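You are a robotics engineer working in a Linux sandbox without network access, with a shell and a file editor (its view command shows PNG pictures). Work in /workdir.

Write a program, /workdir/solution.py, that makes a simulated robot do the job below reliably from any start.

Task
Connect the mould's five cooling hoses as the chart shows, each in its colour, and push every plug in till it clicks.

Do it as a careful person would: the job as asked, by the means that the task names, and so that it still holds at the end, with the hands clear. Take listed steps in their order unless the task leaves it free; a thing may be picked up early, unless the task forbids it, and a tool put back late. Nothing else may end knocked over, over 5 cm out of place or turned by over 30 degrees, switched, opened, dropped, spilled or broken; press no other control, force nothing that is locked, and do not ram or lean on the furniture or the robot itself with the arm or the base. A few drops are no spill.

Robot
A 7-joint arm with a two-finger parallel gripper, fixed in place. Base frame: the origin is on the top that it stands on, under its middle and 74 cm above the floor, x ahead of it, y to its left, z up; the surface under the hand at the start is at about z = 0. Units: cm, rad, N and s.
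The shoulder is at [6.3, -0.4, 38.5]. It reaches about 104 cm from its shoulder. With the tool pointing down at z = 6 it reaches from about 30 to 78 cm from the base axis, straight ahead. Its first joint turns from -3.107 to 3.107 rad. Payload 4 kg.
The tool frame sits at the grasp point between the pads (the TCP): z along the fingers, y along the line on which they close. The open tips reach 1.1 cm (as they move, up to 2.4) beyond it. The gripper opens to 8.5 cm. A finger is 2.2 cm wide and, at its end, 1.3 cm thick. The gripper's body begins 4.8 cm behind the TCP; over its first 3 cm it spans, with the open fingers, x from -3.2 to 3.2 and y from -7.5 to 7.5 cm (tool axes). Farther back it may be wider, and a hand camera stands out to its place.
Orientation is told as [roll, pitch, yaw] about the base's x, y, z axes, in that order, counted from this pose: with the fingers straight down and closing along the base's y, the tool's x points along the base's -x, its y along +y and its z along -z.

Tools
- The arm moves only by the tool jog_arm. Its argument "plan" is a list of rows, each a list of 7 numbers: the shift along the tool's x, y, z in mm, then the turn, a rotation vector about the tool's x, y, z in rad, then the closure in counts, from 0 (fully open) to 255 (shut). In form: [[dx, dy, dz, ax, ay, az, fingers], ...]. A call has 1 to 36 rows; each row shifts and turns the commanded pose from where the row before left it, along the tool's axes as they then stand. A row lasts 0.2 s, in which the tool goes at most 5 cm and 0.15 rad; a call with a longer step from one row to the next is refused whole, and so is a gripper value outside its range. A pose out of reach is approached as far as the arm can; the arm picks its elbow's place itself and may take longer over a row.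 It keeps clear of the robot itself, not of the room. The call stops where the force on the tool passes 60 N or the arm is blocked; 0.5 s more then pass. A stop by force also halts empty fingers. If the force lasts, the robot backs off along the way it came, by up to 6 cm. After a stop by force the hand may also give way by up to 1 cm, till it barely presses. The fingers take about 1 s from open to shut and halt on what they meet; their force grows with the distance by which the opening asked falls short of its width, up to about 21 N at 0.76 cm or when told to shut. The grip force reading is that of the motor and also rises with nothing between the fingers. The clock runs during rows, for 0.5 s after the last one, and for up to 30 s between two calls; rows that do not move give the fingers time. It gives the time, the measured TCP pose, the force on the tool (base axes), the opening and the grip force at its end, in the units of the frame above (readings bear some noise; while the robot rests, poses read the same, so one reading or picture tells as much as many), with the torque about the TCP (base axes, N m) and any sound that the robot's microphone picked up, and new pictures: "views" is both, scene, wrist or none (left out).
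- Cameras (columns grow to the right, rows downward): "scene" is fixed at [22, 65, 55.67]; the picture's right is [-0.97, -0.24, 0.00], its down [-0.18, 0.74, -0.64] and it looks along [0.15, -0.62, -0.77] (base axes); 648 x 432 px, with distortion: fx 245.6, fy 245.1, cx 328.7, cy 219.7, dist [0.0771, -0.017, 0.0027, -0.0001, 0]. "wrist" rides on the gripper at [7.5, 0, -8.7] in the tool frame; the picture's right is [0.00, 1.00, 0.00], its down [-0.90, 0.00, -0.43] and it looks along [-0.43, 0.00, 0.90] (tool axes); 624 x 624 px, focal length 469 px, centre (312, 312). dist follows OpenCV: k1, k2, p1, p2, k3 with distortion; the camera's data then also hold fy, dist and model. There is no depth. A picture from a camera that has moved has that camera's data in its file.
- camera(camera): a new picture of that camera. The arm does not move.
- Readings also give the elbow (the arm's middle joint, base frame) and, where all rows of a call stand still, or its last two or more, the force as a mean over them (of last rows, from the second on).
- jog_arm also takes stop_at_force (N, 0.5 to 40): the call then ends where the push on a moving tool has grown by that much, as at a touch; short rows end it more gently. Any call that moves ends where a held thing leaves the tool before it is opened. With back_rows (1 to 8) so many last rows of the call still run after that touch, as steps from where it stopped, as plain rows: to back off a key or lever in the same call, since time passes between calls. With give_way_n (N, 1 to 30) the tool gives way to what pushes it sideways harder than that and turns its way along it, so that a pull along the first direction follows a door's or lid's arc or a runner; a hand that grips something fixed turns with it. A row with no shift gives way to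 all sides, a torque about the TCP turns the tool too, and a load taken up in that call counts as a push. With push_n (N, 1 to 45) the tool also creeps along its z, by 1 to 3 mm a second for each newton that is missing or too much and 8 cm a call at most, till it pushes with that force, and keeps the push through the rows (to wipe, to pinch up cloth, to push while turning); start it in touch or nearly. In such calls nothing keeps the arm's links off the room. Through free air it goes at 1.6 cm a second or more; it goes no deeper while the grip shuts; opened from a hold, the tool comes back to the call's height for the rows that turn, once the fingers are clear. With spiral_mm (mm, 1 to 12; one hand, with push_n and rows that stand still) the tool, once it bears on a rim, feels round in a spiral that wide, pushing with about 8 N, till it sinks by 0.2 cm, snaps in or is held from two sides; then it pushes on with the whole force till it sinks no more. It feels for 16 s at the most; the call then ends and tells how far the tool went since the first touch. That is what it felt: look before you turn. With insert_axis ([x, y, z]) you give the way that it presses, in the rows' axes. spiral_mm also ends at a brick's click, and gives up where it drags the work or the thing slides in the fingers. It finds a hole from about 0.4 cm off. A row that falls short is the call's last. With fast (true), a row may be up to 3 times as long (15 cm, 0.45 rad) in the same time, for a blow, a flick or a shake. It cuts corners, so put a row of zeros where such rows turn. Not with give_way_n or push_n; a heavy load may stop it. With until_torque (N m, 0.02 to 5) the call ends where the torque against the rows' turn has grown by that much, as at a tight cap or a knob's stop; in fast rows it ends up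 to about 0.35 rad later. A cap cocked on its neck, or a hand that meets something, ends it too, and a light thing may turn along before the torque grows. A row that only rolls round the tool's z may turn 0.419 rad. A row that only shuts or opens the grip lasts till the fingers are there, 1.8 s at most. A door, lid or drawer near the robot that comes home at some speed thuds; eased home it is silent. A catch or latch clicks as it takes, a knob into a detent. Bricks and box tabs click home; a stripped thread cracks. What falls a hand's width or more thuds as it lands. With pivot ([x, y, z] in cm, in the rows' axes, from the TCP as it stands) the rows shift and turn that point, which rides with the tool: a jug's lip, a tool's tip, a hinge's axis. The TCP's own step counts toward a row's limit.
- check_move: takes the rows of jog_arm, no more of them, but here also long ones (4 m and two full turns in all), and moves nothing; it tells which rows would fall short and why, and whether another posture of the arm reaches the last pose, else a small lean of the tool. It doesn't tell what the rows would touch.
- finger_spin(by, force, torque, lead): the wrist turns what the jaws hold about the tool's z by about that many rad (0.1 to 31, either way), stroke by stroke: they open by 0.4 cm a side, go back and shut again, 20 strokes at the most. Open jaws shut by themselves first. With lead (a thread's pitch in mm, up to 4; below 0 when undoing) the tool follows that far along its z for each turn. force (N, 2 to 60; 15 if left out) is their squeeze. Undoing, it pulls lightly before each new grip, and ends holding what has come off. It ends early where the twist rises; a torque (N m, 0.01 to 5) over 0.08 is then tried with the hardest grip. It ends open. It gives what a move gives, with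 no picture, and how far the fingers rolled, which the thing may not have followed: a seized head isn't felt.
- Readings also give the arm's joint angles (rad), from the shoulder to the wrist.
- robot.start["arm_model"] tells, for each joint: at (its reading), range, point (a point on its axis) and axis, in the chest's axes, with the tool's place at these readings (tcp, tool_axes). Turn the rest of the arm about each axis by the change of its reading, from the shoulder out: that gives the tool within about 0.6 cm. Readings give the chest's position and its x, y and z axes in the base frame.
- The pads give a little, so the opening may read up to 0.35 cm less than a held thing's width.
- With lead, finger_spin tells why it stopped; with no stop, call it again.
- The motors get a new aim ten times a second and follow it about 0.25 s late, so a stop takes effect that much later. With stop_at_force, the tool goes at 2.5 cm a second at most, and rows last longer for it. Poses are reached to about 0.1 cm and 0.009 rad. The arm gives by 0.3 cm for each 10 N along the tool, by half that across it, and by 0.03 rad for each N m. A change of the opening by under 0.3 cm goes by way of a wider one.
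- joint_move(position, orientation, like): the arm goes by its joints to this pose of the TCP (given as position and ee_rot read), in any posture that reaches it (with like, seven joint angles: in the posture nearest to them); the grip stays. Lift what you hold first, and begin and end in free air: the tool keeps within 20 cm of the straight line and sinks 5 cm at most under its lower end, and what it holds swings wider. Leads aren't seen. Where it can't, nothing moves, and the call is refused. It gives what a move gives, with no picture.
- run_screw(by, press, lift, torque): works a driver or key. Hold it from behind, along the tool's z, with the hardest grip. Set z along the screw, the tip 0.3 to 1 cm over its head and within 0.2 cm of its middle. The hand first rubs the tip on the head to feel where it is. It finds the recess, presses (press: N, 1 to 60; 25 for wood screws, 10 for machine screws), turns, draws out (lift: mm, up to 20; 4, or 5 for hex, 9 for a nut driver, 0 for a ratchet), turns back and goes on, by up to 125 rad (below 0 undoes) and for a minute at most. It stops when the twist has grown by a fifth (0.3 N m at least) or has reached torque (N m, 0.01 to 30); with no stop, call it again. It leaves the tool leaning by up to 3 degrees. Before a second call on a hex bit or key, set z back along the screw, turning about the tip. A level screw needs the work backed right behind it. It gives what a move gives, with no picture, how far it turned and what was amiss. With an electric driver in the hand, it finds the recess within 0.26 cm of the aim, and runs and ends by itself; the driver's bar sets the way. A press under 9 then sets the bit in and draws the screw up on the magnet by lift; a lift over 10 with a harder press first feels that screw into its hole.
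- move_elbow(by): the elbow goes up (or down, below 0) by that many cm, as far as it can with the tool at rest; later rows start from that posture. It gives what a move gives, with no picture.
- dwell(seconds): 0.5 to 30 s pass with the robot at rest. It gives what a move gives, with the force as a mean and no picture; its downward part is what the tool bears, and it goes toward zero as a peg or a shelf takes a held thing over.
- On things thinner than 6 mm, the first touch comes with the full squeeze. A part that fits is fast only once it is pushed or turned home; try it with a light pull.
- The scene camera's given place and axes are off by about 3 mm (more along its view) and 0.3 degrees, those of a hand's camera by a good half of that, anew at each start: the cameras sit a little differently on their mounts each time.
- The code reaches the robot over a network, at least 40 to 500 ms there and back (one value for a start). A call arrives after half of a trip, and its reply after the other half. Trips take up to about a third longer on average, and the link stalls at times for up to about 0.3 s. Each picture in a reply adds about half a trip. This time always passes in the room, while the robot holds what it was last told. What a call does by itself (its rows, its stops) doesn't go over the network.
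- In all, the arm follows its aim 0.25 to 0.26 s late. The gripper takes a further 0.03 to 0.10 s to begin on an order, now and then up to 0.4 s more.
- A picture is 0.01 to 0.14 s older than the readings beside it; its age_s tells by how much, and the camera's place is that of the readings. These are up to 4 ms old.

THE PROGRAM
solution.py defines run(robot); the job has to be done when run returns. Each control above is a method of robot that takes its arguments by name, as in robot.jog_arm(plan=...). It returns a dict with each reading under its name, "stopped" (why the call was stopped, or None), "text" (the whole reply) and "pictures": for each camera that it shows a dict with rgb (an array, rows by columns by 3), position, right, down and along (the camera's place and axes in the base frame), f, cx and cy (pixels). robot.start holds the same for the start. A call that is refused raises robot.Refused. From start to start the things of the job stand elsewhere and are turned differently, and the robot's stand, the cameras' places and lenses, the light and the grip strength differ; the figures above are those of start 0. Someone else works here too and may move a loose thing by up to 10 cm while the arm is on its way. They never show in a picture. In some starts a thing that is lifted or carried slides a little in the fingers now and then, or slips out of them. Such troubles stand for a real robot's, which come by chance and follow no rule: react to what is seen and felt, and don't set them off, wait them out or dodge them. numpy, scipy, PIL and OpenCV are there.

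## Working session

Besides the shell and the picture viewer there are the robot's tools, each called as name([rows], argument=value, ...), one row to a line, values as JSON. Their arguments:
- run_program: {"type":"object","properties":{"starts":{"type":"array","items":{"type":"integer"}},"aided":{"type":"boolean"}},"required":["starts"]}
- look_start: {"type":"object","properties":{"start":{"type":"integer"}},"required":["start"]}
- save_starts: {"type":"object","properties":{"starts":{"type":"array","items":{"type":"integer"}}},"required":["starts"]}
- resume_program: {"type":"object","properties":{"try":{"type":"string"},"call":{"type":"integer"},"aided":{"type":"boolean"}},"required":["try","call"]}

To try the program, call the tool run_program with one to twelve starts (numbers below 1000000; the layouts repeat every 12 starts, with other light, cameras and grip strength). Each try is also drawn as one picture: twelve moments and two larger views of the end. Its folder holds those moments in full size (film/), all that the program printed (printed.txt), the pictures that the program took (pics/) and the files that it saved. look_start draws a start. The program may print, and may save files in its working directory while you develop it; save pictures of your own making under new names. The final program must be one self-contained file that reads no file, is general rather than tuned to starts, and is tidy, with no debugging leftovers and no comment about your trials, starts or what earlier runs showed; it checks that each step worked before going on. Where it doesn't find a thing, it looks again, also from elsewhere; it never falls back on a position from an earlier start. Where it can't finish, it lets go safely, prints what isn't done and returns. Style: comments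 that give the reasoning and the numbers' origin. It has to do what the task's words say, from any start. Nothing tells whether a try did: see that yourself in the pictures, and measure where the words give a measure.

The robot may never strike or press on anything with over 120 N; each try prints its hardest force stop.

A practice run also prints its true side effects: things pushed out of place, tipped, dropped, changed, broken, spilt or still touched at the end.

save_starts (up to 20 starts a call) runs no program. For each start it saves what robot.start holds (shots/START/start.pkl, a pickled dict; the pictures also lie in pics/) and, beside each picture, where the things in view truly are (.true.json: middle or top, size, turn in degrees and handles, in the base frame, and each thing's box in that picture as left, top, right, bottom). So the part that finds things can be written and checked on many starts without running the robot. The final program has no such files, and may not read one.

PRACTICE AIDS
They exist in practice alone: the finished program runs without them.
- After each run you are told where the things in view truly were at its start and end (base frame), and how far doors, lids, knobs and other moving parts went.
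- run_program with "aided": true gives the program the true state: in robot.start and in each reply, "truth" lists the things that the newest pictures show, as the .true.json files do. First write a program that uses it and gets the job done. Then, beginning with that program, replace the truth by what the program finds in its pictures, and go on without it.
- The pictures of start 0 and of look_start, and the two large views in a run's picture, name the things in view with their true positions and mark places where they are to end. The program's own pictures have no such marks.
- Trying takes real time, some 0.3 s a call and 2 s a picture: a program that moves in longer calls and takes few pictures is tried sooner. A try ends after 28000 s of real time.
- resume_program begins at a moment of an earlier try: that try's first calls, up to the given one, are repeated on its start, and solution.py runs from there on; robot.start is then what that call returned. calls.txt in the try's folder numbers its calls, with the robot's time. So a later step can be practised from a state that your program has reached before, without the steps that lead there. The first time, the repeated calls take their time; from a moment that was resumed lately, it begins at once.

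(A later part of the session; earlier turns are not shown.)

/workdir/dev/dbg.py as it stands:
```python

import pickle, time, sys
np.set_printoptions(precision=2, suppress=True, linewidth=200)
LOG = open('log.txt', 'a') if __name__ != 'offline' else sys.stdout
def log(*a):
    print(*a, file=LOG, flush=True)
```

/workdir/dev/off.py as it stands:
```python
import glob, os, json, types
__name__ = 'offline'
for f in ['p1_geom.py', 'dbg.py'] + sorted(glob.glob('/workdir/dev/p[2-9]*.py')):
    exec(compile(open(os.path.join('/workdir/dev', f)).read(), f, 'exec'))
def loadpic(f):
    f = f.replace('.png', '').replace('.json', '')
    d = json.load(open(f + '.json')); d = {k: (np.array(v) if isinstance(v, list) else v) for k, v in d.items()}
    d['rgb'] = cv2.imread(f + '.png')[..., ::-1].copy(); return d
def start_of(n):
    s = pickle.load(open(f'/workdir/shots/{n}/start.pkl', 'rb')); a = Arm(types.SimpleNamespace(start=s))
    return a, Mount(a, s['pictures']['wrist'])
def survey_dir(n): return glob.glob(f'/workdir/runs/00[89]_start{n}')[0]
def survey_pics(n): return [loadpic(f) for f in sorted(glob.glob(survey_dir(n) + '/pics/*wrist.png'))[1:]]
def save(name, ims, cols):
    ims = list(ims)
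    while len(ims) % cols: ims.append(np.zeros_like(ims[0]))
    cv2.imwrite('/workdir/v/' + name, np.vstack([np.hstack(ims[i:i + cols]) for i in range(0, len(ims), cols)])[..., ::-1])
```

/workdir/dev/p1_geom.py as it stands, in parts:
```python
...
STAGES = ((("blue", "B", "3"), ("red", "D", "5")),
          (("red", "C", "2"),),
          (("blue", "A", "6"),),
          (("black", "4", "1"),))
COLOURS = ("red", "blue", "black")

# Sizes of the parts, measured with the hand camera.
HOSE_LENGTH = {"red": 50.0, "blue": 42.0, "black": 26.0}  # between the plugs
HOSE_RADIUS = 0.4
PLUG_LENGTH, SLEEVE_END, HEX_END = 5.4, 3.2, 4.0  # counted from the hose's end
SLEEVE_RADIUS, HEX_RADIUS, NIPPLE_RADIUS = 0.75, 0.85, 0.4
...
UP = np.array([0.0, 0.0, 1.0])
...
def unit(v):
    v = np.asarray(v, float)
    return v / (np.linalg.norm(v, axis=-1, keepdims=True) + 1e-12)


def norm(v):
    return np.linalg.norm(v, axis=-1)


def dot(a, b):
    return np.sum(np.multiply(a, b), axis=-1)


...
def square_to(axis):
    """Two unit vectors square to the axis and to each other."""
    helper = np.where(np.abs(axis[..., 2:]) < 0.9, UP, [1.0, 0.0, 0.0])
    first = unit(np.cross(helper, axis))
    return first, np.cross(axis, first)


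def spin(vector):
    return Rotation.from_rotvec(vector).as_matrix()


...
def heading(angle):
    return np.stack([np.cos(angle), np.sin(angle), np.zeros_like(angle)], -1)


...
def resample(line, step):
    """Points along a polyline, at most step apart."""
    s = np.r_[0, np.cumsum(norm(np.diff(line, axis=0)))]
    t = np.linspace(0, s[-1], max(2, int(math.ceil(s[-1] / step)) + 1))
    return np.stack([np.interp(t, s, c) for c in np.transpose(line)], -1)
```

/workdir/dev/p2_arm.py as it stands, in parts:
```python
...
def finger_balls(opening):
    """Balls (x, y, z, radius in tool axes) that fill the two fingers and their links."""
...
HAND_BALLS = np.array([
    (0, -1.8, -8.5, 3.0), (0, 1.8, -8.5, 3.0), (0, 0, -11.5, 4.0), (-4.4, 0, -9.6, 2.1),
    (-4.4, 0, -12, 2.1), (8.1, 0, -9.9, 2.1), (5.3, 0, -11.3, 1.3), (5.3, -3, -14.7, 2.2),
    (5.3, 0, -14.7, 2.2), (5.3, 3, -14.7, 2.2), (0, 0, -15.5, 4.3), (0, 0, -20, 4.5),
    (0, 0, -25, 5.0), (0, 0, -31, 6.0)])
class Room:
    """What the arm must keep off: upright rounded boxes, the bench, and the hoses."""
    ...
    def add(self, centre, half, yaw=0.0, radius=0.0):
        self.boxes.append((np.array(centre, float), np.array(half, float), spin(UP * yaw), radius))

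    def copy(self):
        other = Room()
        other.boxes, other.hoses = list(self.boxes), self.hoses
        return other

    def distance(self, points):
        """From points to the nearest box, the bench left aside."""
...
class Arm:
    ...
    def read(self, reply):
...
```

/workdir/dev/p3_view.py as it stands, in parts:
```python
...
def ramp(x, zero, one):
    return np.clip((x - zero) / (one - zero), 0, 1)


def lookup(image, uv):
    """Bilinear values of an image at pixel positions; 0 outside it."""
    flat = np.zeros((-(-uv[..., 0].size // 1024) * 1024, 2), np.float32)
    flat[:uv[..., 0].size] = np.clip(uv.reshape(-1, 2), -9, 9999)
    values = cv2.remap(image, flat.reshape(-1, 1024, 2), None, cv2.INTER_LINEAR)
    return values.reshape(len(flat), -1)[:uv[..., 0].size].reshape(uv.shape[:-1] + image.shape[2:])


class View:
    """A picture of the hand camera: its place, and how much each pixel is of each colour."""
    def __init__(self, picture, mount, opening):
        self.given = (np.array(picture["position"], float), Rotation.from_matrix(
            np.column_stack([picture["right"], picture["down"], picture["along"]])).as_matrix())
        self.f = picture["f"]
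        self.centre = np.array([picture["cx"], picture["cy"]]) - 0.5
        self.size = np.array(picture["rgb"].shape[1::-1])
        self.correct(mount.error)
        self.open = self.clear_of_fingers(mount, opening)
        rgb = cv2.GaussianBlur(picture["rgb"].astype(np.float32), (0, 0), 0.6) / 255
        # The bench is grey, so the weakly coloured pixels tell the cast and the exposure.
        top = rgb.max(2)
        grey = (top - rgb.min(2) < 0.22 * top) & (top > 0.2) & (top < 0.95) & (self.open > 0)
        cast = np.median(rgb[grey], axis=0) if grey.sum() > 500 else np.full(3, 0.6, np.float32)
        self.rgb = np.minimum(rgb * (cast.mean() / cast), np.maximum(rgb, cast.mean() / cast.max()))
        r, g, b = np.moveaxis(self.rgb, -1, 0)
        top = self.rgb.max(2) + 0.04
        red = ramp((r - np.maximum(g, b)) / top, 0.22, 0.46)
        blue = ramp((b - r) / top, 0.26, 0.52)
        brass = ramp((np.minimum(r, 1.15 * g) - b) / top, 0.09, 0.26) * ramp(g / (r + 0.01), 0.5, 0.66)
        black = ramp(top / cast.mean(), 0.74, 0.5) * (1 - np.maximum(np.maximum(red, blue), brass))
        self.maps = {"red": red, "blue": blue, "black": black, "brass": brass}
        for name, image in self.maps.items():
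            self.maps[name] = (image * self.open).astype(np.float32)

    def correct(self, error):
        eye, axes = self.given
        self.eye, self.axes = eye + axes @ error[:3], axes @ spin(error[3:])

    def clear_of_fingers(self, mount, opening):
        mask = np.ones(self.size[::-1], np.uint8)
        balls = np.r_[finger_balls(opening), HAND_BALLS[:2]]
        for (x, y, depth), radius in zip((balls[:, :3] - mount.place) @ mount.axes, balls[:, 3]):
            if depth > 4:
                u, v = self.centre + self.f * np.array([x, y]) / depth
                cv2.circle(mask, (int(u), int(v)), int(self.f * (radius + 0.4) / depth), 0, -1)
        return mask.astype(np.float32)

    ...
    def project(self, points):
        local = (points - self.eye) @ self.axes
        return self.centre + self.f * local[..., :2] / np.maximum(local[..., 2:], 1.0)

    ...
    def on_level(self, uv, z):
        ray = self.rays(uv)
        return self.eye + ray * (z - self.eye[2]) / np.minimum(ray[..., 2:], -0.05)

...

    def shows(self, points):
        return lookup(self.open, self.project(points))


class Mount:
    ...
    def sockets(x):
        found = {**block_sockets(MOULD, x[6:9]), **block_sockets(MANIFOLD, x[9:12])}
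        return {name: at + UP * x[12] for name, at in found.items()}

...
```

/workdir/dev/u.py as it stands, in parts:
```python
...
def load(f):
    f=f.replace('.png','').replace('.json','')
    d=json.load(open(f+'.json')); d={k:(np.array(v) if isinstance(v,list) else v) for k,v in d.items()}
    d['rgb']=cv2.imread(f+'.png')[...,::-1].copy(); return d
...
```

View /workdir/v/m.png

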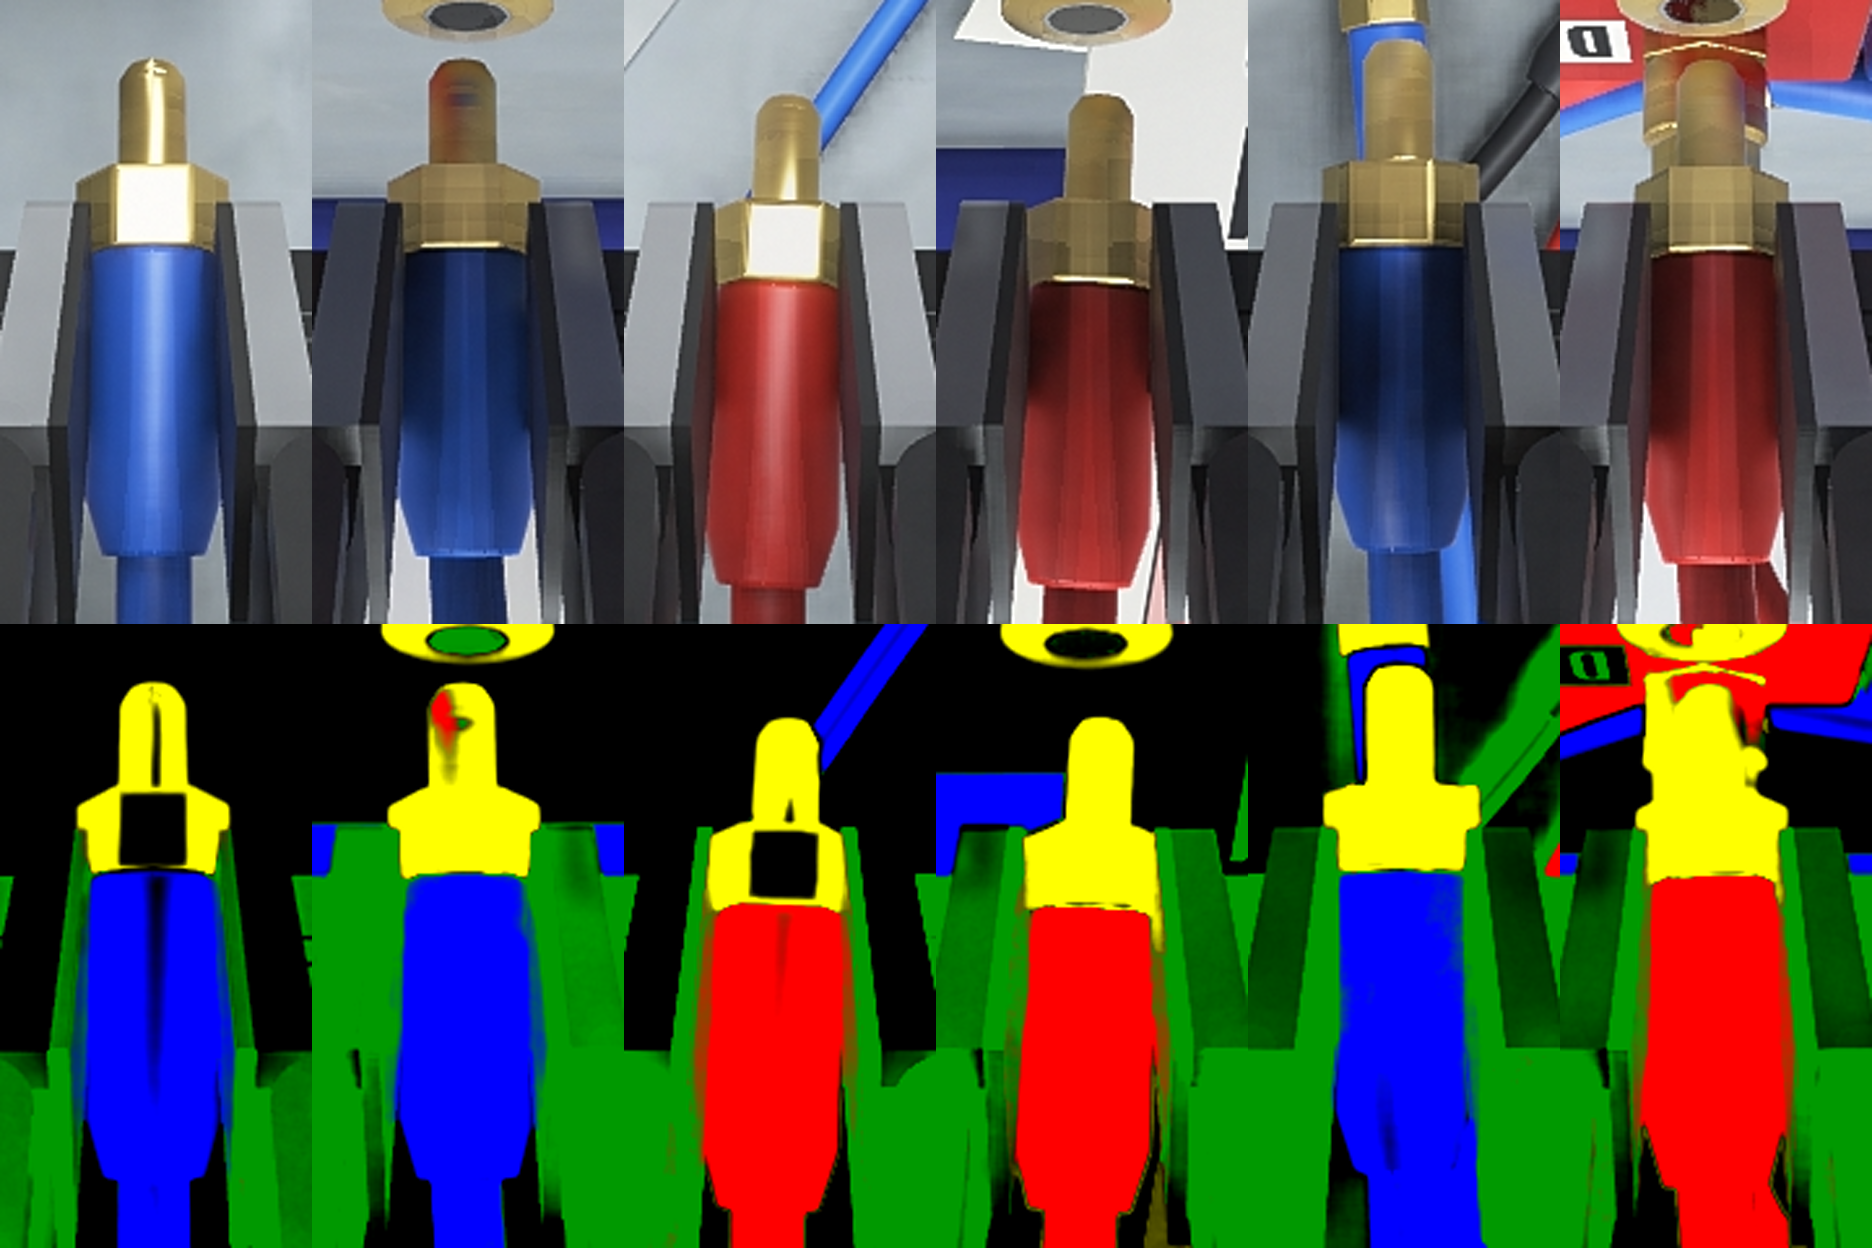

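```bash
cd /workdir/dev; cat > p4_plug.py <<'EOF'

# ---------------------------------------------------------------- plugs in pictures

class Plug:
    """A plug's colour, the point where the hose enters it, and its axis towards the tip."""

    def __init__(self, colour, back, axis, score=0.0):
        self.colour, self.back, self.axis, self.score = colour, np.asarray(back, float), unit(axis), score

    def at(self, s):
        return self.back + np.multiply.outer(s, self.axis)

    def apart(self, other):
        ends = np.array([0.0, PLUG_LENGTH])
        return norm(self.at(ends) - other.at(ends)).max()


def outline():
    """Points on the edges of a plug as a camera sees it. Each row holds the place (along the
    plug, sideways, towards the camera), the outward normal (along, sideways) and a weight."""
    def flank(s, radius, weight=1.0):
        return [(s, side * radius, 0, 0, side, weight) for side in (-1, 1)]

    def ring(s, radius, angles, out, weight):
        return [(s, radius * math.sin(a), radius * math.cos(a), out, 0, weight) for a in angles]

    sleeve = [row for s in (0.9, 1.5, 2.1, 2.7) for row in flank(s, SLEEVE_RADIUS)]
    sleeve += flank(0.3, 0.65) + flank(-0.4, HOSE_RADIUS)
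    sleeve += ring(SLEEVE_END, SLEEVE_RADIUS, (-0.7, -0.3, 0.3, 0.7), 1, 1.5)
    sleeve += ring(0.0, 0.58, (-1.1, -0.5, 0.5, 1.1), -1, 1.0)
    brass = flank(3.7, HEX_RADIUS, 0.5) + flank(4.5, NIPPLE_RADIUS) + flank(5.0, NIPPLE_RADIUS)
    brass += ring(SLEEVE_END, SLEEVE_RADIUS, (-0.7, 0.7), -1, 0.5)
    brass += ring(PLUG_LENGTH, 0.22, (-0.6, 0.6), 1, 2.0)
    return np.array(sleeve + brass), len(sleeve)


OUTLINE, SLEEVE_ROWS = outline()


def plug_scores(views, colour, back, axis, reach, sharp=0.0):
    """How well plug poses fit the pictures, from 0 to 1, and how many pictures show each.

    Colours are compared reach cm inside and outside the outline. Highlights and reflections
    blur those, so a share of the score (sharp) can go to any step in the raw picture."""
    s, side, near, out_s, out_side, weight = OUTLINE.T
    total, count = 0.0, 0.0
    for view in views:
        ray = unit(back + 2.7 * axis - view.eye)
        sideways = unit(np.cross(axis, ray))
        # A tip that points at the camera shows its far rim in outline.
        lift = near * np.where(s == PLUG_LENGTH, np.sign(dot(ray, axis))[:, None], 1)
        frame = np.stack([axis, sideways, np.cross(axis, sideways)], 1)
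        points = back[:, None] + np.stack([s + 0 * lift, side + 0 * lift, lift], -1) @ frame
        uv = view.project(points)
        normal = view.project(points + 0.1 * np.c_[out_s, out_side, 0 * s] @ frame) - uv
        length = norm(normal)[..., None] + 1e-6
        step = normal / length * np.maximum(1.2, 10 * reach * length)
        both = np.stack([uv - step, uv + step])
        inside, outside = np.concatenate([lookup(view.maps[colour], both[:, :, :SLEEVE_ROWS]),
                                          lookup(view.maps["brass"], both[:, :, SLEEVE_ROWS:])], -1)
        fit = inside - outside
        if sharp:
            inside, outside = lookup(view.rgb, np.stack([uv - normal / length, uv + normal / length]))
            contrast = norm(inside - outside) / (norm(inside + outside) + 0.15)
            fit = (1 - sharp) * fit + sharp * 1.5 * contrast / (contrast + 0.15)
        seen = weight * view.shows(points, uv) / weight.sum()
        total, count = total + (seen * fit).sum(1), count + seen.sum(1)
    return total / np.maximum(count, min(2, len(views))), count


def climb(score, x, spread, rounds, rng):
    """Random search for the best score near x, narrowing as the best samples gather."""
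    scatter = np.diag(spread)
    for _ in range(rounds):
        tries = x + rng.standard_normal((150, len(x))) @ scatter
        best = tries[np.argsort(-score(tries))[:20]]
        steps, x = best - x, best.mean(0)
        scatter = np.linalg.cholesky(0.7 * steps.T @ steps / 20 + 0.3 * scatter.T @ scatter).T
    return x


def fit_plug(views, plug, stages):
    """Refine a plug's pose. A stage is (reach, sharp) for plug_scores and a search radius."""
    rng = np.random.default_rng(0)
    for reach, sharp, radius in stages:
        middle, axis, turns = plug.at(2.7), plug.axis, np.array(square_to(plug.axis))

        def pose(x):
            tilted = unit(axis + x[:, 3:] @ turns)
            return middle + x[:, :3] - 2.7 * tilted, tilted

        def score(x):
            back, tilted = pose(x)
            sunk = np.maximum(0, 0.7 - back[:, 2] - tilted[:, 2] * np.array([[0.75], [HEX_END]])).max(0)
            return plug_scores(views, plug.colour, back, tilted, reach, sharp)[0] - 0.5 * sunk

        back, axis = pose(climb(score, np.zeros(5), radius * np.array([1, 1, 1, 0.4, 0.4]), 6, rng)[None])
        plug = Plug(plug.colour, back[0], axis[0])
    plug.score = plug_scores(views, plug.colour, plug.back[None], plug.axis[None], 0.25)[0][0]
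    return plug


ROUGH = ((0.35, 0.0, 0.5), (0.15, 0.0, 0.2))
FINE = ((0.4, 0.0, 0.6), (0.15, 0.0, 0.2), (0.1, 0.6, 0.07))


def sphere(count):
    """Directions spread evenly on a spiral."""
    z = 1 - (2 * np.arange(count) + 1) / count
    return heading(2.39996 * np.arange(count)) * np.sqrt(1 - z * z)[:, None] + z[:, None] * UP


def share(views, name, points):
    """The part of the pictures showing these points in which they are of that colour."""
    seen = np.array([view.shows(points) for view in views])
    return (seen * [view.at(name, points) for view in views]).sum(0) / np.maximum(seen.sum(0), 2)


def find_plugs(views, sockets):
    """All loose plugs: brass that the pictures agree on, with a sleeve and a hose behind it."""
    spots = []
    for view in views:
        mask = cv2.morphologyEx((view.maps["brass"] > 0.5).astype(np.uint8), cv2.MORPH_CLOSE, np.ones((5, 5)))
        depth = cv2.distanceTransform(mask, cv2.DIST_L2, 3)
        depth = cv2.GaussianBlur(depth, (0, 0), 1.5)
        view.maps["fitting"] = cv2.dilate(mask, np.ones((3, 3))).astype(np.float32)
        peaks = np.argwhere((depth > 1.2) & (depth == cv2.dilate(depth, np.ones((11, 11)))))[:, ::-1]
        for uv in peaks[:150]:
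            spots.append(view.on_level(uv, np.arange(0.7, 24, 0.35)[:, None]))
    if not spots:
        return []
    spots = np.array(spots)
    agreed = share(views, "fitting", spots)
    taken = norm((spots[..., None, :] - (sockets - UP)) * [1, 1, 0.8]).min(-1) < 1.5
    spots, agreed = spots[(agreed > 0.55) & ~taken], agreed[(agreed > 0.55) & ~taken]
    spots = spots[np.argsort(-agreed)][:1500]
    spots = spots[np.sort(np.unique(np.round(spots / 0.5), axis=0, return_index=True)[1])][:400]
    axes, guesses = sphere(160), []
    for colour in COLOURS:
        behind = spots[:, None, None] - axes[:, None] * np.array([[1.3], [2.2], [3.1]])
        sleeve = (share(views, colour, behind) * (behind[..., 2] > 0)).mean(-1)
        spot, way = np.nonzero((sleeve > 0.5) & (sleeve >= np.sort(sleeve, 1)[:, -4, None]))
        back = spots[spot] - 3.8 * axes[way]
        if len(back):
            scores = plug_scores(views, colour, back, axes[way], 0.45)[0]
            guesses += [Plug(colour, *g) for g in zip(back, axes[way], scores) if g[2] > 0.2]
    tried, plugs = [], []
    for guess in sorted(guesses, key=lambda g: -g.score):
        if len(tried) < 30 and all(g.colour != guess.colour or g.apart(guess) > 1.5 for g in tried + plugs):
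            tried.append(guess)
            plugs.append(fit_plug(views, guess, ROUGH))
    kept = []
    for plug in sorted(plugs, key=lambda p: -p.score):
        if plug.score > 0.35 and all(norm(plug.at(3.6) - other.at(3.6)) > 1.1 for other in kept):
            kept.append(plug)
    return kept
EOF
python3 - <<'EOF'
import re
s=open('/workdir/dev/p3_view.py').read()
s=s.replace('''    def shows(self, points):
        return lookup(self.open, self.project(points))
''','''    def hide_behind(self, blocks):
        """Note for each pixel how deep the camera sees before it meets one of the blocks."""
        rays = self.rays(np.stack(np.meshgrid(*(np.arange(0, n, 2) + 0.5 for n in self.size)), -1))
        far = np.full(rays.shape[:2], 999.0)
        for centre, half, axes, _ in blocks:
            faces = (np.array([-half, half]) - (self.eye - centre) @ axes) / (rays @ axes + 1e-9)[..., None, :]
            enter, leave = faces.min(-2).max(-1), faces.max(-2).min(-1)
            far = np.where((enter < leave) & (enter > 0), np.minimum(far, enter), far)
        self.sight = cv2.resize((far * (rays @ self.axes[:, 2])).astype(np.float32), tuple(self.size),
                                interpolation=cv2.INTER_NEAREST)

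    def shows(self, points, uv=None):
        uv = self.project(points) if uv is None else uv
        seen = lookup(self.open, uv)
        return seen if self.sight is None else seen * (self.depth(points) < lookup(self.sight, uv) + 0.3)
''')
s=s.replace('''        self.open = self.clear_of_fingers(mount, opening)
''','''        self.open, self.sight = self.clear_of_fingers(mount, opening), None
''')
s=s.replace('''        balls = np.r_[finger_balls(opening), HAND_BALLS[:2]]
''','''        balls = HAND_BALLS[:0] if opening is None else np.r_[finger_balls(opening), HAND_BALLS[:2]]
''')
open('/workdir/dev/p3_view.py','w').write(s)
EOF
cat >> off.py <<'EOF'
STA = pickle.load(open('/workdir/dev/station.pkl', 'rb'))
def blocks_of(n):
    mo = STA[n][1]; Rm = spin(UP * mo[2]); o = np.r_[mo[:2], 0]; r = Room(); r.boxes = r.boxes[:1]
    r.add(o + Rm @ [0.7, 0, 4.15], (11.7, 5.8, 4.15), mo[2]); r.add(o + Rm @ [-25, 0, 2.9], (5.6, 5, 2.9), mo[2]); return r.boxes
def true_plugs(T):
    out = []
    for t in T:
        if t['name'].endswith(' hose'):
            for e in np.unique(np.array(t['corners']), axis=0):
                c = [np.array(x['centre']) for x in T if x['name'] == 'hose plug']
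                c = sorted(c, key=lambda x: abs(norm(x - e) - 2.5))
                if c and abs(norm(c[0] - e) - 2.5) < 0.2: out.append(Plug(t['name'].split()[0], c[0] - 2.7 * unit(c[0] - e), c[0] - e))
    return out
EOF
cat > t4.py <<'EOF'
exec(open('/workdir/dev/off.py').read())
for n in map(int,sys.argv[1:]):
    a,m=start_of(n); m.error=STA[n][0]; P=survey_pics(n); TT=pickle.load(open(survey_dir(n)+'/truth.pkl','rb'))
    t=time.time(); V=[View(p,m,8.5) for p in P[:6]]
    for v in V: v.hide_behind(blocks_of(n))
    t1=time.time(); pl=find_plugs(V,np.array(list(STA[n][3].values()))); t2=time.time()
    T=[]
    for tt in TT:
        for q in true_plugs(tt):
            if all(q.apart(x)>.3 for x in T): T.append(q)
    print(n,len(V),'views %.1f find %.1f'%(t1-t,t2-t1),len(T),len(pl))
    for q in T:
        p=min(pl,key=lambda p:p.apart(q)); cnt=plug_scores(V,q.colour,q.back[None],q.axis[None],.25)
        if p.apart(q)>.45 or p.score<.55: print('  ',q.colour,q.at(2.7),p.colour,'%.2f'%p.score,p.at(2.7)-q.at(2.7),'%.0f deg'%np.degrees(np.arccos(min(1,p.axis@q.axis))),'true',np.ravel(cnt))
    for p in pl:
        if min(p.apart(q) for q in T)>1.5: print('   FALSE',p.colour,p.at(2.7),p.axis,'%.2f'%p.score)
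EOF
python3 t4.py 0 1 2 3 4 5 6 7 8 9 10 11
```

```text
0 6 views 2.3 find 7.1 10 10
   black [51.9 18.6  0.8] blue 0.88 [ 3.05 10.14 -0.  ] 3 deg true [0.66 5.  ]
   FALSE blue [12.27 27.98  1.  ] [ 0.93 -0.37  0.03] 0.41
1 6 views 2.3 find 7.0 10 14
   blue [ 6.1 39.2  0.8] red 0.90 [-6.87 -7.19  0.06] 15 deg true [0.81 2.19]
   black [15.9 36.4  0.8] black 0.74 [0.14 0.02 0.15] 7 deg true [0.62 3.69]
   black [36.1 60.   0.8] black 0.76 [-0.17 -0.24  0.1 ] 6 deg true [0.61 6.  ]
   FALSE red [41.25 66.34  2.07] [0.52 0.51 0.68] 0.60
   FALSE red [16.15 26.4   5.47] [-0.66  0.75 -0.09] 0.57
   FALSE blue [23.25 31.58 15.25] [ 0.7  -0.56 -0.45] 0.51
   FALSE blue [22.29 32.76  7.56] [-0.93 -0.24 -0.27] 0.46
   FALSE blue [22.38 32.81 16.12] [-0.51  0.6  -0.62] 0.37
2 6 views 2.2 find 6.9 10 14
   black [31.7 29.4  0.8] red 0.85 [-2.96  6.65  0.03] 12 deg true [0.57 4.75]
   black [62.7 29.3  0.8] black 0.73 [-0.18 -0.09  0.12] 6 deg true [0.59 6.  ]
   FALSE red [30.98 37.25  9.92] [-0.87  0.11 -0.48] 0.59
   FALSE red [83.36 32.5   1.67] [ 0.84 -0.24  0.48] 0.58
   FALSE blue [37.87 15.56  3.61] [-0.21  0.97  0.14] 0.55
   FALSE red [81.87 31.89  5.68] [ 0.97 -0.14 -0.18] 0.51
   FALSE red [31.53 17.21  6.72] [0.67 0.34 0.67] 0.43
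3 6 views 2.4 find 7.2 10 12
   red [63.8 64.1  0.8] red 0.88 [-4.78  3.27  0.02] 8 deg true [0.85 2.  ]
   FALSE red [33.71 15.75  5.3 ] [-0.7   0.72 -0.05] 0.68
   FALSE blue [20.31 14.36  1.81] [-0.72 -0.41  0.56] 0.58
   FALSE blue [33.99 24.97  0.85] [0.98 0.19 0.05] 0.38
4 6 views 2.2 find 7.5 10 11
   blue [ 2.3 44.8  0.8] blue 0.81 [ 7.68 -2.19 -0.04] 7 deg true [0.68 3.  ]
   black [20.1 40.9  0.8] blue 0.81 [-10.12   1.71  -0.04] 10 deg true [0.55 4.34]
   FALSE red [36.09 73.09  1.65] [0.72 0.5  0.48] 0.58
   FALSE blue [47.74 69.04  2.18] [0.47 0.48 0.74] 0.56
   FALSE red [44.67 73.66  2.5 ] [0.53 0.22 0.81] 0.56
5 6 views 2.4 find 7.5 10 11
   blue [19.3 32.6  0.8] red 0.92 [-3.2  -8.64  0.06] 17 deg true [0.86 3.07]
   black [30.8 27.6  0.8] red 0.38 [-2.1  -9.67  6.45] 39 deg true [0.58 4.76]
   black [51.2 51.   0.8] blue 0.90 [7.92 4.99 0.  ] 7 deg true [0.59 6.  ]
   FALSE red [49.29 62.24  1.95] [0.51 0.61 0.61] 0.59
   FALSE red [32.53 13.91  8.18] [-0.87  0.44 -0.24] 0.47
   FALSE red [28.7  17.93  7.25] [-0.99 -0.14 -0.08] 0.38
   FALSE blue [36.45 18.9   9.68] [-0.69 -0.39 -0.61] 0.36
6 6 views 2.2 find 7.1 10 11
   blue [-2.4 31.5  0.8] blue 0.88 [ 2.75 -5.55  0.05] 5 deg true [0.75 2.  ]
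   black [ 8.4 34.7  1.4] black 0.71 [ 0.19 -0.02  0.01] 11 deg true [0.55 4.59]
   black [34.7 50.4  0.8] blue 0.89 [-1.27  8.68  0.02] 3 deg true [0.73 6.  ]
   red [ 7.  23.4  0.8] red 0.90 [0.11 0.04 0.21] 10 deg true [0.86 2.89]
   FALSE blue [26.53 20.05  3.67] [-0.81  0.53  0.24] 0.58
   FALSE red [ 7.14 23.95  2.19] [-0.61 -0.44  0.66] 0.56
   FALSE blue [29.8  65.27  1.89] [0.69 0.42 0.59] 0.51
7 6 views 2.2 find 7.3 10 12
   blue [ 1.5 37.7  0.8] red 0.81 [-1.43 -9.98 -0.02] 14 deg true [0.72 3.  ]
   black [15.7 36.3  0.8] red 0.83 [-9.58 -9.38 -0.01] 4 deg true [0.53 4.81]
   black [37.  58.8  0.8] black 0.49 [-0.14 -0.3  -0.01] 1 deg true [0.35 6.  ]
   FALSE red [22.53 29.19  7.99] [ 0.92 -0.35 -0.17] 0.45
   FALSE red [21.41 32.01 15.2 ] [-0.52  0.69 -0.51] 0.40
   FALSE blue [29.01 32.63  7.01] [-0.75 -0.07  0.66] 0.37
   FALSE red [40.16 68.73  1.07] [-0.98 -0.17 -0.06] 0.35
8 6 views 2.1 find 7.5 10 10
   blue [ 69.5 -40.8   0.8] blue 0.88 [-0.31  0.05  0.19] 6 deg true [0.71 2.  ]
   black [ 46.1 -35.2   0.8] blue 0.89 [8.09 5.9  0.04] 15 deg true [0.54 5.14]
   FALSE red [ 19.26 -16.07   5.43] [ 0.7   0.71 -0.04] 0.65
9 6 views 2.1 find 6.4 10 12
   blue [ 43.8 -16.6   0.8] blue 0.83 [ 0.02 -0.12  0.27] 10 deg true [0.79 3.  ]
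   red [28.4 -1.   0.8] red 0.88 [ -0.37 -11.42   0.06] 7 deg true [0.4 1. ]
   black [ 39.1 -31.1   0.8] blue 0.83 [ 4.72 14.38  0.27] 18 deg true [0.68 4.76]
   black [ 57.7 -56.1   0.8] black 0.69 [-0.25  0.19  0.12] 6 deg true [0.51 4.41]
   FALSE blue [ 78.17 -47.59   2.29] [ 0.32 -0.6   0.73] 0.59
   FALSE red [ 69.26 -48.26   1.67] [ 0.62 -0.63  0.48] 0.59
   FALSE red [ 22.83 -26.7    5.58] [ 0.67  0.72 -0.17] 0.53
   FALSE red [ 23.84 -27.56   6.86] [ 0.89  0.44 -0.13] 0.41
10 6 views 2.5 find 5.1 10 8
   red [16.2 23.1  0.8] blue 0.87 [ 7.49 -4.94  0.08] 4 deg true [0.64 1.72]
   black [44.  12.4  0.8] blue 0.83 [-5.47 12.79  0.04] 3 deg true [0.63 4.72]
   black [74.9 14.7  0.8] red 0.92 [ 1.96 -1.87  0.03] 5 deg true [0.73 6.  ]
   FALSE red [33.59  2.78  8.21] [-0.73  0.68  0.1 ] 0.39
11 6 views 2.0 find 5.7 10 9
   blue [ 33.  -10.    0.8] red 0.89 [-8.03 13.4   0.01] 2 deg true [0.52 1.31]
   black [37.9  7.1  0.8] black 0.54 [-2.8   0.68  0.02] 151 deg true [0.59 3.25]
   red [18.6 -6.8  0.8] red 0.89 [ 6.37 10.2   0.01] 12 deg true [0.8  1.89]
   blue [41.9 25.7  2.4] black 0.54 [ -6.8  -17.92  -1.58] 104 deg true [0.42 2.  ]
   FALSE black [35.1   7.78  0.82] [ 0.83 -0.55 -0.07] 0.54
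   FALSE blue [66.03 10.19  7.44] [0.35 0.32 0.88] 0.44
   FALSE red [72.08 17.25  6.87] [ 0.62 -0.47  0.63] 0.42
```

```bash
cd /workdir/dev; python3 - <<'EOF'
s=open('p4_plug.py').read()
i=s.index('def find_plugs')
s=s[:i]+'''def plug_guesses(views, sockets):
    """Rough plug poses, the best first: brass that the pictures agree on, a sleeve behind it."""
    spots = [np.zeros((0, 3))]
    for view in views:
        blobs = view.maps["fitting"]
        peaks = np.argwhere((blobs > 0.45) & (blobs == cv2.dilate(blobs, np.ones((9, 9)))))[:150, ::-1]
        if len(peaks):
            along = view.on_level(peaks[:, None], np.arange(0.75, 25, 0.3)[:, None])
            spots.append(along[np.arange(len(peaks)), share(views, "fitting", along).argmax(1)])
    spots = np.concatenate(spots)
    spots = spots[norm((spots[:, None] - (sockets - UP)) * [1, 1, 0.8]).min(-1) > 1.5]
    if not len(spots):
        return []
    agreed, kept = share(views, "fitting", spots), []
    for i in np.argsort(-agreed):
        if agreed[i] > 0.3 and (not kept or norm(spots[kept] - spots[i]).min() > 0.7):
            kept.append(i)
    spots, axes, guesses = spots[kept[:120]], sphere(200), []
    behind = spots[:, None, None] - axes[:, None] * np.array([[1.8], [3.0]])
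    for colour in COLOURS if kept else ():
        sleeve = (share(views, colour, behind) * (behind[..., 2] > 0.1)).mean(-1)
        spot, way = np.nonzero((sleeve > 0.45) & (sleeve >= np.sort(sleeve, 1)[:, -6, None]))
        if len(spot):
            spot, way, s = np.tile(spot, 3), np.tile(way, 3), np.repeat([3.5, 4.1, 4.7], len(spot))
            back = spots[spot] - s[:, None] * axes[way]
            scores = plug_scores(views, colour, back, axes[way], 0.45)
            best = [max(np.flatnonzero(spot == i), key=scores.__getitem__) for i in set(spot)]
            guesses += [Plug(colour, back[i], axes[way[i]], scores[i]) for i in best if scores[i] > 0.22]
    return sorted(guesses, key=lambda guess: -guess.score)


# ---------------------------------------------------------------- hoses in pictures

STRIDE = 1.5  # of a traced hose


def trail_maps(view):
    """For each colour, the price of a hose's centre line at each pixel: 0 on the middle of a
    thin stripe of it, 1 on plain ground, between on wide fields and under other hoses."""
    masks = {c: cv2.morphologyEx((view.maps[c] > 0.5).astype(np.uint8), cv2.MORPH_CLOSE, np.ones((3, 3)))
             for c in COLOURS}
    anything = cv2.dilate(np.maximum.reduce([*masks.values(), view.maps["fitting"] > 0.3]), np.ones((3, 3)))
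    for colour, mask in masks.items():
        inside = cv2.distanceTransform(mask, cv2.DIST_L2, 5)
        outside = cv2.distanceTransform(1 - mask, cv2.DIST_L2, 5)
        widest = cv2.dilate(inside, np.ones((13, 13)))
        price = np.where(mask, 0.4 * (1 - inside / np.maximum(widest, 1)), np.minimum(0.4 + outside / 8, 1))
        price = np.where(mask & (widest > 12), 0.35, np.where(anything, np.minimum(price, 0.6), price))
        view.maps[colour + " trail"] = cv2.GaussianBlur(price.astype(np.float32), (0, 0), 1.0)


def trail_price(views, colour, points):
    total, count = 0.0, 0.0
    for view in views:
        uv = view.project(points)
        seen = view.shows(points, uv)
        total, count = total + seen * lookup(view.maps[colour + " trail"], uv), count + seen
    # What fewer than two pictures show is neither ruled out nor confirmed.
    missing = np.maximum(0, 2.2 - count)
    return (total + 0.45 * missing) / (count + missing)


def trace(views, plug, room, others):
    """Follow the hose from a plug for its whole length, keeping the 250 best ways at each stride.

    Gives those ways, each running on through the far plug's sleeve, and their mean prices."""
    rng = np.random.default_rng(0)
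    ways, heads, prices = plug.back[None, None], -plug.axis[None], np.zeros(1)
    strides = round((HOSE_LENGTH[plug.colour] + 3.0) / STRIDE)
    taken = cKDTree(np.concatenate(others)) if others else None
    for _ in range(strides):
        parent = np.repeat(np.arange(len(ways)), max(10, 1000 // len(ways)))
        bend = rng.standard_normal((len(parent), 3)) * rng.choice([0.08, 0.25], (len(parent), 1))
        head = unit(heads[parent] + bend)
        point = ways[parent, -1] + head * (HOSE_LENGTH[plug.colour] + 3.0) / strides
        price = prices[parent] + trail_price(views, plug.colour, point) + 2.0 * norm(head - heads[parent]) ** 2
        price += 2 * np.maximum(0, 0.3 - np.minimum(point[:, 2], room.distance(point) + 0.5))
        if taken:
            price += 0.5 * ramp(taken.query(point, distance_upper_bound=1.0)[0], 0.8, 0.4)
        # One way for each cell and heading, so that both branches at a crossing live on.
        order = np.argsort(price)
        cells = np.round(np.c_[point / 0.35, head / 0.3][order]).astype(np.int64) @ (997 ** np.arange(6))
        keep = order[np.sort(np.unique(cells, return_index=True)[1])[:250]]
        ways = np.concatenate([ways[parent[keep]], point[keep, None]], 1)
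        heads, prices = head[keep], price[keep]
    return ways, prices / strides


class Hose:
    """A hose as the pictures show it: its centre line, and a Plug at either end.

    sockets names the socket at each end, or None where that plug is loose."""

    def __init__(self, line, plugs, sockets, price):
        self.colour, self.line, self.plugs, self.sockets, self.price = plugs[0].colour, line, plugs, sockets, price

    def body(self):
        """Points that fill the hose and its plugs, and the radius at each."""
        s = np.array([0.6, 1.3, 2.0, 2.7, 3.5, 4.3, 5.0])
        radii = np.where(s < HEX_END, 0.8, NIPPLE_RADIUS)
        line = resample(self.line, 0.5)
        return (np.concatenate([line] + [plug.at(s) for plug in self.plugs]),
                np.r_[np.full(len(line), HOSE_RADIUS), radii, radii])


def seated(colour, socket):
    """The plug that is home in a socket: its hex rests on the mouth."""
    return Plug(colour, socket + HEX_END * UP, -UP, 1.0)


def follow_hose(views, plug, room, others, goal=None):
    """The line of the hose that leaves a plug, its far plug (goal, if that is known), and a price."""
    ways, prices = trace(views, plug, room, others)
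    if goal:
        best = (prices + 0.05 * norm(ways[:, -3] - goal.back)).argmin()
        return np.r_[ways[best, :-3], [goal.back]], goal, prices[best]
    # The strides don't measure the length exactly, so the far plug may sit a little either way.
    way, shift = np.repeat(np.arange(len(ways)), 5), np.tile([-1.6, -0.8, 0, 0.8, 1.6], len(ways))
    axis = unit(ways[way, -1] - ways[way, -3])
    back = ways[way, -3] + shift[:, None] * axis
    best = (plug_scores(views, plug.colour, back, axis, 0.45) - 4 * prices[way]).argmax()
    far = fit_plug(views, Plug(plug.colour, back[best], axis[best]), ROUGH)
    if far.score < 0.3:
        far = Plug(plug.colour, ways[way[best], -3], axis[best], 0.0)
    return np.r_[ways[way[best], :-4], [far.back]], far, prices[way[best]]


def find_hoses(views, room, sockets, joined):
    """All hoses that the pictures show. joined lists (colour, socket, other socket or None)."""
    hoses = []

    def lines(colour):
        return [hose.body()[0] for hose in hoses if hose.colour == colour]

    for colour, first, second in sorted(joined, key=lambda entry: entry[2] is None):
        plug, goal = seated(colour, sockets[first]), second and seated(colour, sockets[second])
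        line, far, price = follow_hose(views, plug, room, lines(colour), goal)
        hoses.append(Hose(line, [plug, far], [first, second], price))
    tried = []
    for guess in plug_guesses(views, np.array(list(sockets.values()))):
        known = [plug for hose in hoses for plug in hose.plugs if plug.score > 0.3]
        if (len(lines(guess.colour)) == HOSE_COUNT[guess.colour] or len(tried) > 24
                or any(norm(guess.at(3.8) - plug.at(3.8)) < 1.2 for plug in known)
                or any(plug.colour == guess.colour and plug.apart(guess) < 1.5 for plug in tried)):
            continue
        plug = fit_plug(views, guess, ROUGH)
        tried.append(plug)
        if plug.score > 0.4 and all(norm(plug.at(3.8) - other.at(3.8)) > 1.1 for other in known):
            line, far, price = follow_hose(views, plug, room, lines(plug.colour))
            log('   try', plug.colour, plug.at(2.7), 'guess %.2f fit %.2f far %.2f price %.2f' % (guess.score, plug.score, far.score, price))
            if price < 0.22 + 0.3 * far.score:
                hoses.append(Hose(line, [plug, far], [None, None], price))
    return hoses
'''
s=s.replace("return total / np.maximum(count, min(2, len(views))), count","return total / np.maximum(count, min(2, len(views)))").replace('"""How well plug poses fit the pictures, from 0 to 1, and how many pictures show each.','"""How well plug poses fit the pictures, from 0 to 1.')
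s=s.replace("reach, sharp)[0] - 0.5","reach, sharp) - 0.5").replace("0.25)[0][0]","0.25)[0]")
s=s.replace('''    rng = np.random.default_rng(0)
    for reach, sharp, radius in stages:''','''    rng = np.random.default_rng(0)
    views = [view for view in views if view.shows(plug.at(np.array([0.0, 2.7, 5.0]))).any()] or views
    for reach, sharp, radius in stages:''')
s=s.replace("rng.standard_normal((150, len(x)))","rng.standard_normal((100, len(x)))").replace("[:20]]","[:14]]").replace("steps / 20","steps / 14")
open('p4_plug.py','w').write(s)
s=open('p3_view.py').read()
s=s.replace('''            self.maps[name] = (image * self.open).astype(np.float32)
''','''            self.maps[name] = (image * self.open).astype(np.float32)
        # Brass as round blobs, with the highlights on it filled in.
        filled = cv2.morphologyEx(self.maps["brass"], cv2.MORPH_CLOSE, np.ones((7, 7)))
        self.maps["fitting"] = cv2.GaussianBlur(filled, (0, 0), 2.5)
''')
s=s.replace('''        rays = self.rays(np.stack(np.meshgrid(*(np.arange(0, n, 2) + 0.5 for n in self.size)), -1))''','''        rays = self.rays(np.stack(np.meshgrid(*(np.arange(1, n, 3) for n in self.size)), -1))''')
open('p3_view.py','w').write(s)
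s=open('p1_geom.py').read()
s=s.replace('COLOURS = ("red", "blue", "black")\n','COLOURS = ("red", "blue", "black")\nHOSE_COUNT = {colour: sum(line[0] == colour for stage in STAGES for line in stage) for colour in COLOURS}\n')
open('p1_geom.py','w').write(s)
EOF
cat >> off.py <<'EOF'
def draw(v, hoses, size=480):
    im = (np.clip(v.rgb, 0, 1) * 255).astype(np.uint8).copy()
    for i, h in enumerate(hoses):
        col = [(0, 255, 0), (255, 255, 0), (255, 0, 255), (0, 255, 255), (255, 255, 255)][i % 5]
        cv2.polylines(im, [np.int32(v.project(h.line) * 8)], False, col, 1, cv2.LINE_AA, 3)
        for p in h.plugs: cv2.arrowedLine(im, *[tuple(map(int, x)) for x in v.project(p.at(np.array([0, 5.4])))], col, 1, cv2.LINE_AA, tipLength=.3)
    return cv2.resize(im, (size, size), interpolation=cv2.INTER_AREA)
def check(hoses, TT, tol=.5):
    T = []
    for tt in TT:
        for q in true_plugs(tt):
            if all(q.apart(x) > .3 for x in T): T.append(q)
    pl = [p for h in hoses for p in h.plugs]
    for q in T:
        p = min(pl, key=lambda p: p.apart(q))
        if p.apart(q) > tol: print('  OFF', q.colour, q.at(2.7), p.colour, '%.2f' % p.score, p.at(2.7) - q.at(2.7), '%.0f deg' % np.degrees(np.arccos(min(1, p.axis @ q.axis))))
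    C = [(t['name'][:-5], np.array(t['centre'])) for tt in TT for t in tt if t['name'].endswith(' hose')]
    print('  ', [(h.colour, round(float(h.price), 2), [round(float(p.score), 2) for p in h.plugs], round(float(min(norm(resample(h.line, .2) - c).min() for k, c in C if k == h.colour)), 2)) for h in hoses])
EOF
cat > t4.py <<'EOF'
exec(open('/workdir/dev/off.py').read())
ims=[]
if 'v' not in sys.argv: log=lambda *a:None
for n in map(int,[x for x in sys.argv[1:] if x!='v']):
    a,m=start_of(n); m.error=STA[n][0]; P=survey_pics(n); TT=pickle.load(open(survey_dir(n)+'/truth.pkl','rb'))
    t=time.time(); V=[View(p,m,8.5) for p in P[:6]]; room=Room(); room.boxes=blocks_of(n)
    for v in V: v.hide_behind(blocks_of(n)); trail_maps(v)
    t1=time.time(); H=find_hoses(V,room,STA[n][3],[]); t2=time.time()
    print(n,len(V),'views %.1f find %.1f'%(t1-t,t2-t1),len(H)); check(H,TT); ims.append(draw(V[1],H))
save('m.png',ims,4)
EOF
python3 t4.py 0 1 2 3 4 5 6 7 8 9 10 11
```

```text
0 6 views 1.7 find 2.3 5
   [('blue', 0.15, [0.88, 0.83], 0.14), ('red', 0.13, [0.85, 0.92], 0.25), ('red', 0.15, [0.85, 0.87], 1.01), ('blue', 0.14, [0.79, 0.88], 1.13), ('black', 0.2, [0.71, 0.75], 0.55)]
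1 6 views 1.5 find 1.9 5
   [('blue', 0.17, [0.86, 0.87], 0.34), ('red', 0.12, [0.92, 0.9], 1.09), ('red', 0.14, [0.91, 0.92], 1.89), ('blue', 0.16, [0.88, 0.91], 0.2), ('black', 0.14, [0.77, 0.74], 0.33)]
2 6 views 1.3 find 2.5 5
   [('blue', 0.17, [0.87, 0.81], 0.16), ('red', 0.15, [0.86, 0.83], 0.36), ('blue', 0.15, [0.85, 0.82], 0.22), ('red', 0.12, [0.85, 0.85], 0.96), ('black', 0.17, [0.67, 0.73], 0.24)]
3 6 views 1.4 find 2.1 5
   [('blue', 0.25, [0.88, 0.88], 0.47), ('red', 0.12, [0.89, 0.88], 0.43), ('red', 0.14, [0.87, 0.91], 0.69), ('blue', 0.14, [0.84, 0.84], 0.17), ('black', 0.21, [0.68, 0.71], 0.53)]
4 6 views 1.7 find 2.6 5
   [('red', 0.15, [0.87, 0.87], 0.65), ('red', 0.13, [0.83, 0.86], 0.61), ('blue', 0.15, [0.83, 0.86], 0.4), ('blue', 0.12, [0.81, 0.89], 0.25), ('black', 0.25, [0.8, 0.72], 0.41)]
5 6 views 1.3 find 2.3 5
  OFF black [30.8 27.6  0.8] black 0.64 [0.03 0.15 0.28] 9 deg
   [('red', 0.13, [0.91, 0.92], 1.25), ('red', 0.16, [0.89, 0.92], 0.94), ('blue', 0.23, [0.89, 0.9], 1.14), ('blue', 0.13, [0.89, 0.87], 0.18), ('black', 0.21, [0.79, 0.64], 0.69)]
6 6 views 1.3 find 2.0 5
  OFF black [ 8.4 34.7  1.4] black 0.71 [ 0.19 -0.01 -0.03] 9 deg
   [('red', 0.14, [0.9, 0.9], 0.23), ('blue', 0.13, [0.9, 0.83], 0.3), ('blue', 0.17, [0.89, 0.89], 0.14), ('red', 0.13, [0.9, 0.88], 0.55), ('black', 0.18, [0.71, 0.79], 0.9)]
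7 6 views 1.6 find 2.5 5
  OFF red [ 0.  27.7  0.8] red 0.83 [ 6.13 -0.77 -0.01] 3 deg
   [('red', 0.22, [0.9, 0.83], 0.59), ('blue', 0.19, [0.82, 0.75], 0.87), ('red', 0.2, [0.82, 0.83], 1.38), ('blue', 0.15, [0.73, 0.85], 0.41), ('black', 0.18, [0.5, 0.61], 0.38)]
8 6 views 1.4 find 2.4 5
   [('red', 0.11, [0.91, 0.84], 1.96), ('red', 0.13, [0.89, 0.9], 0.2), ('blue', 0.13, [0.86, 0.89], 0.31), ('blue', 0.17, [0.89, 0.84], 1.06), ('black', 0.18, [0.75, 0.72], 0.27)]
9 6 views 1.3 find 2.0 5
  OFF blue [ 43.8 -16.6   0.8] blue 0.83 [ 0.03 -0.11  0.25] 9 deg
  OFF red [28.4 -1.   0.8] red 0.81 [ 0.03 -0.26  0.54] 3 deg
  OFF black [ 39.1 -31.1   0.8] black 0.76 [ 0.1  -0.12  0.19] 8 deg
   [('blue', 0.14, [0.85, 0.87], 0.42), ('red', 0.12, [0.88, 0.91], 0.47), ('blue', 0.14, [0.83, 0.86], 0.41), ('red', 0.13, [0.84, 0.81], 0.55), ('black', 0.23, [0.76, 0.69], 0.3)]
10 6 views 1.7 find 2.8 5
  OFF red [16.2 23.1  0.8] red 0.70 [ 0.3  -0.12  0.21] 5 deg
   [('red', 0.13, [0.92, 0.91], 0.85), ('blue', 0.14, [0.9, 0.88], 0.18), ('blue', 0.14, [0.87, 0.83], 0.71), ('red', 0.13, [0.92, 0.7], 0.53), ('black', 0.18, [0.73, 0.8], 0.48)]
11 6 views 1.3 find 1.9 5
  OFF blue [ 33.  -10.    0.8] blue 0.57 [0.17 0.07 0.45] 13 deg
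  OFF black [37.9  7.1  0.8] black 0.71 [ 0.16 -0.08  0.21] 8 deg
  OFF blue [41.9 25.7  2.4] blue 0.57 [-0.1  -0.13 -0.4 ] 3 deg
   [('blue', 0.15, [0.88, 0.57], 3.14), ('red', 0.14, [0.84, 0.85], 1.62), ('red', 0.13, [0.88, 0.89], 0.33), ('blue', 0.14, [0.85, 0.57], 0.22), ('black', 0.19, [0.74, 0.71], 0.36)]
```

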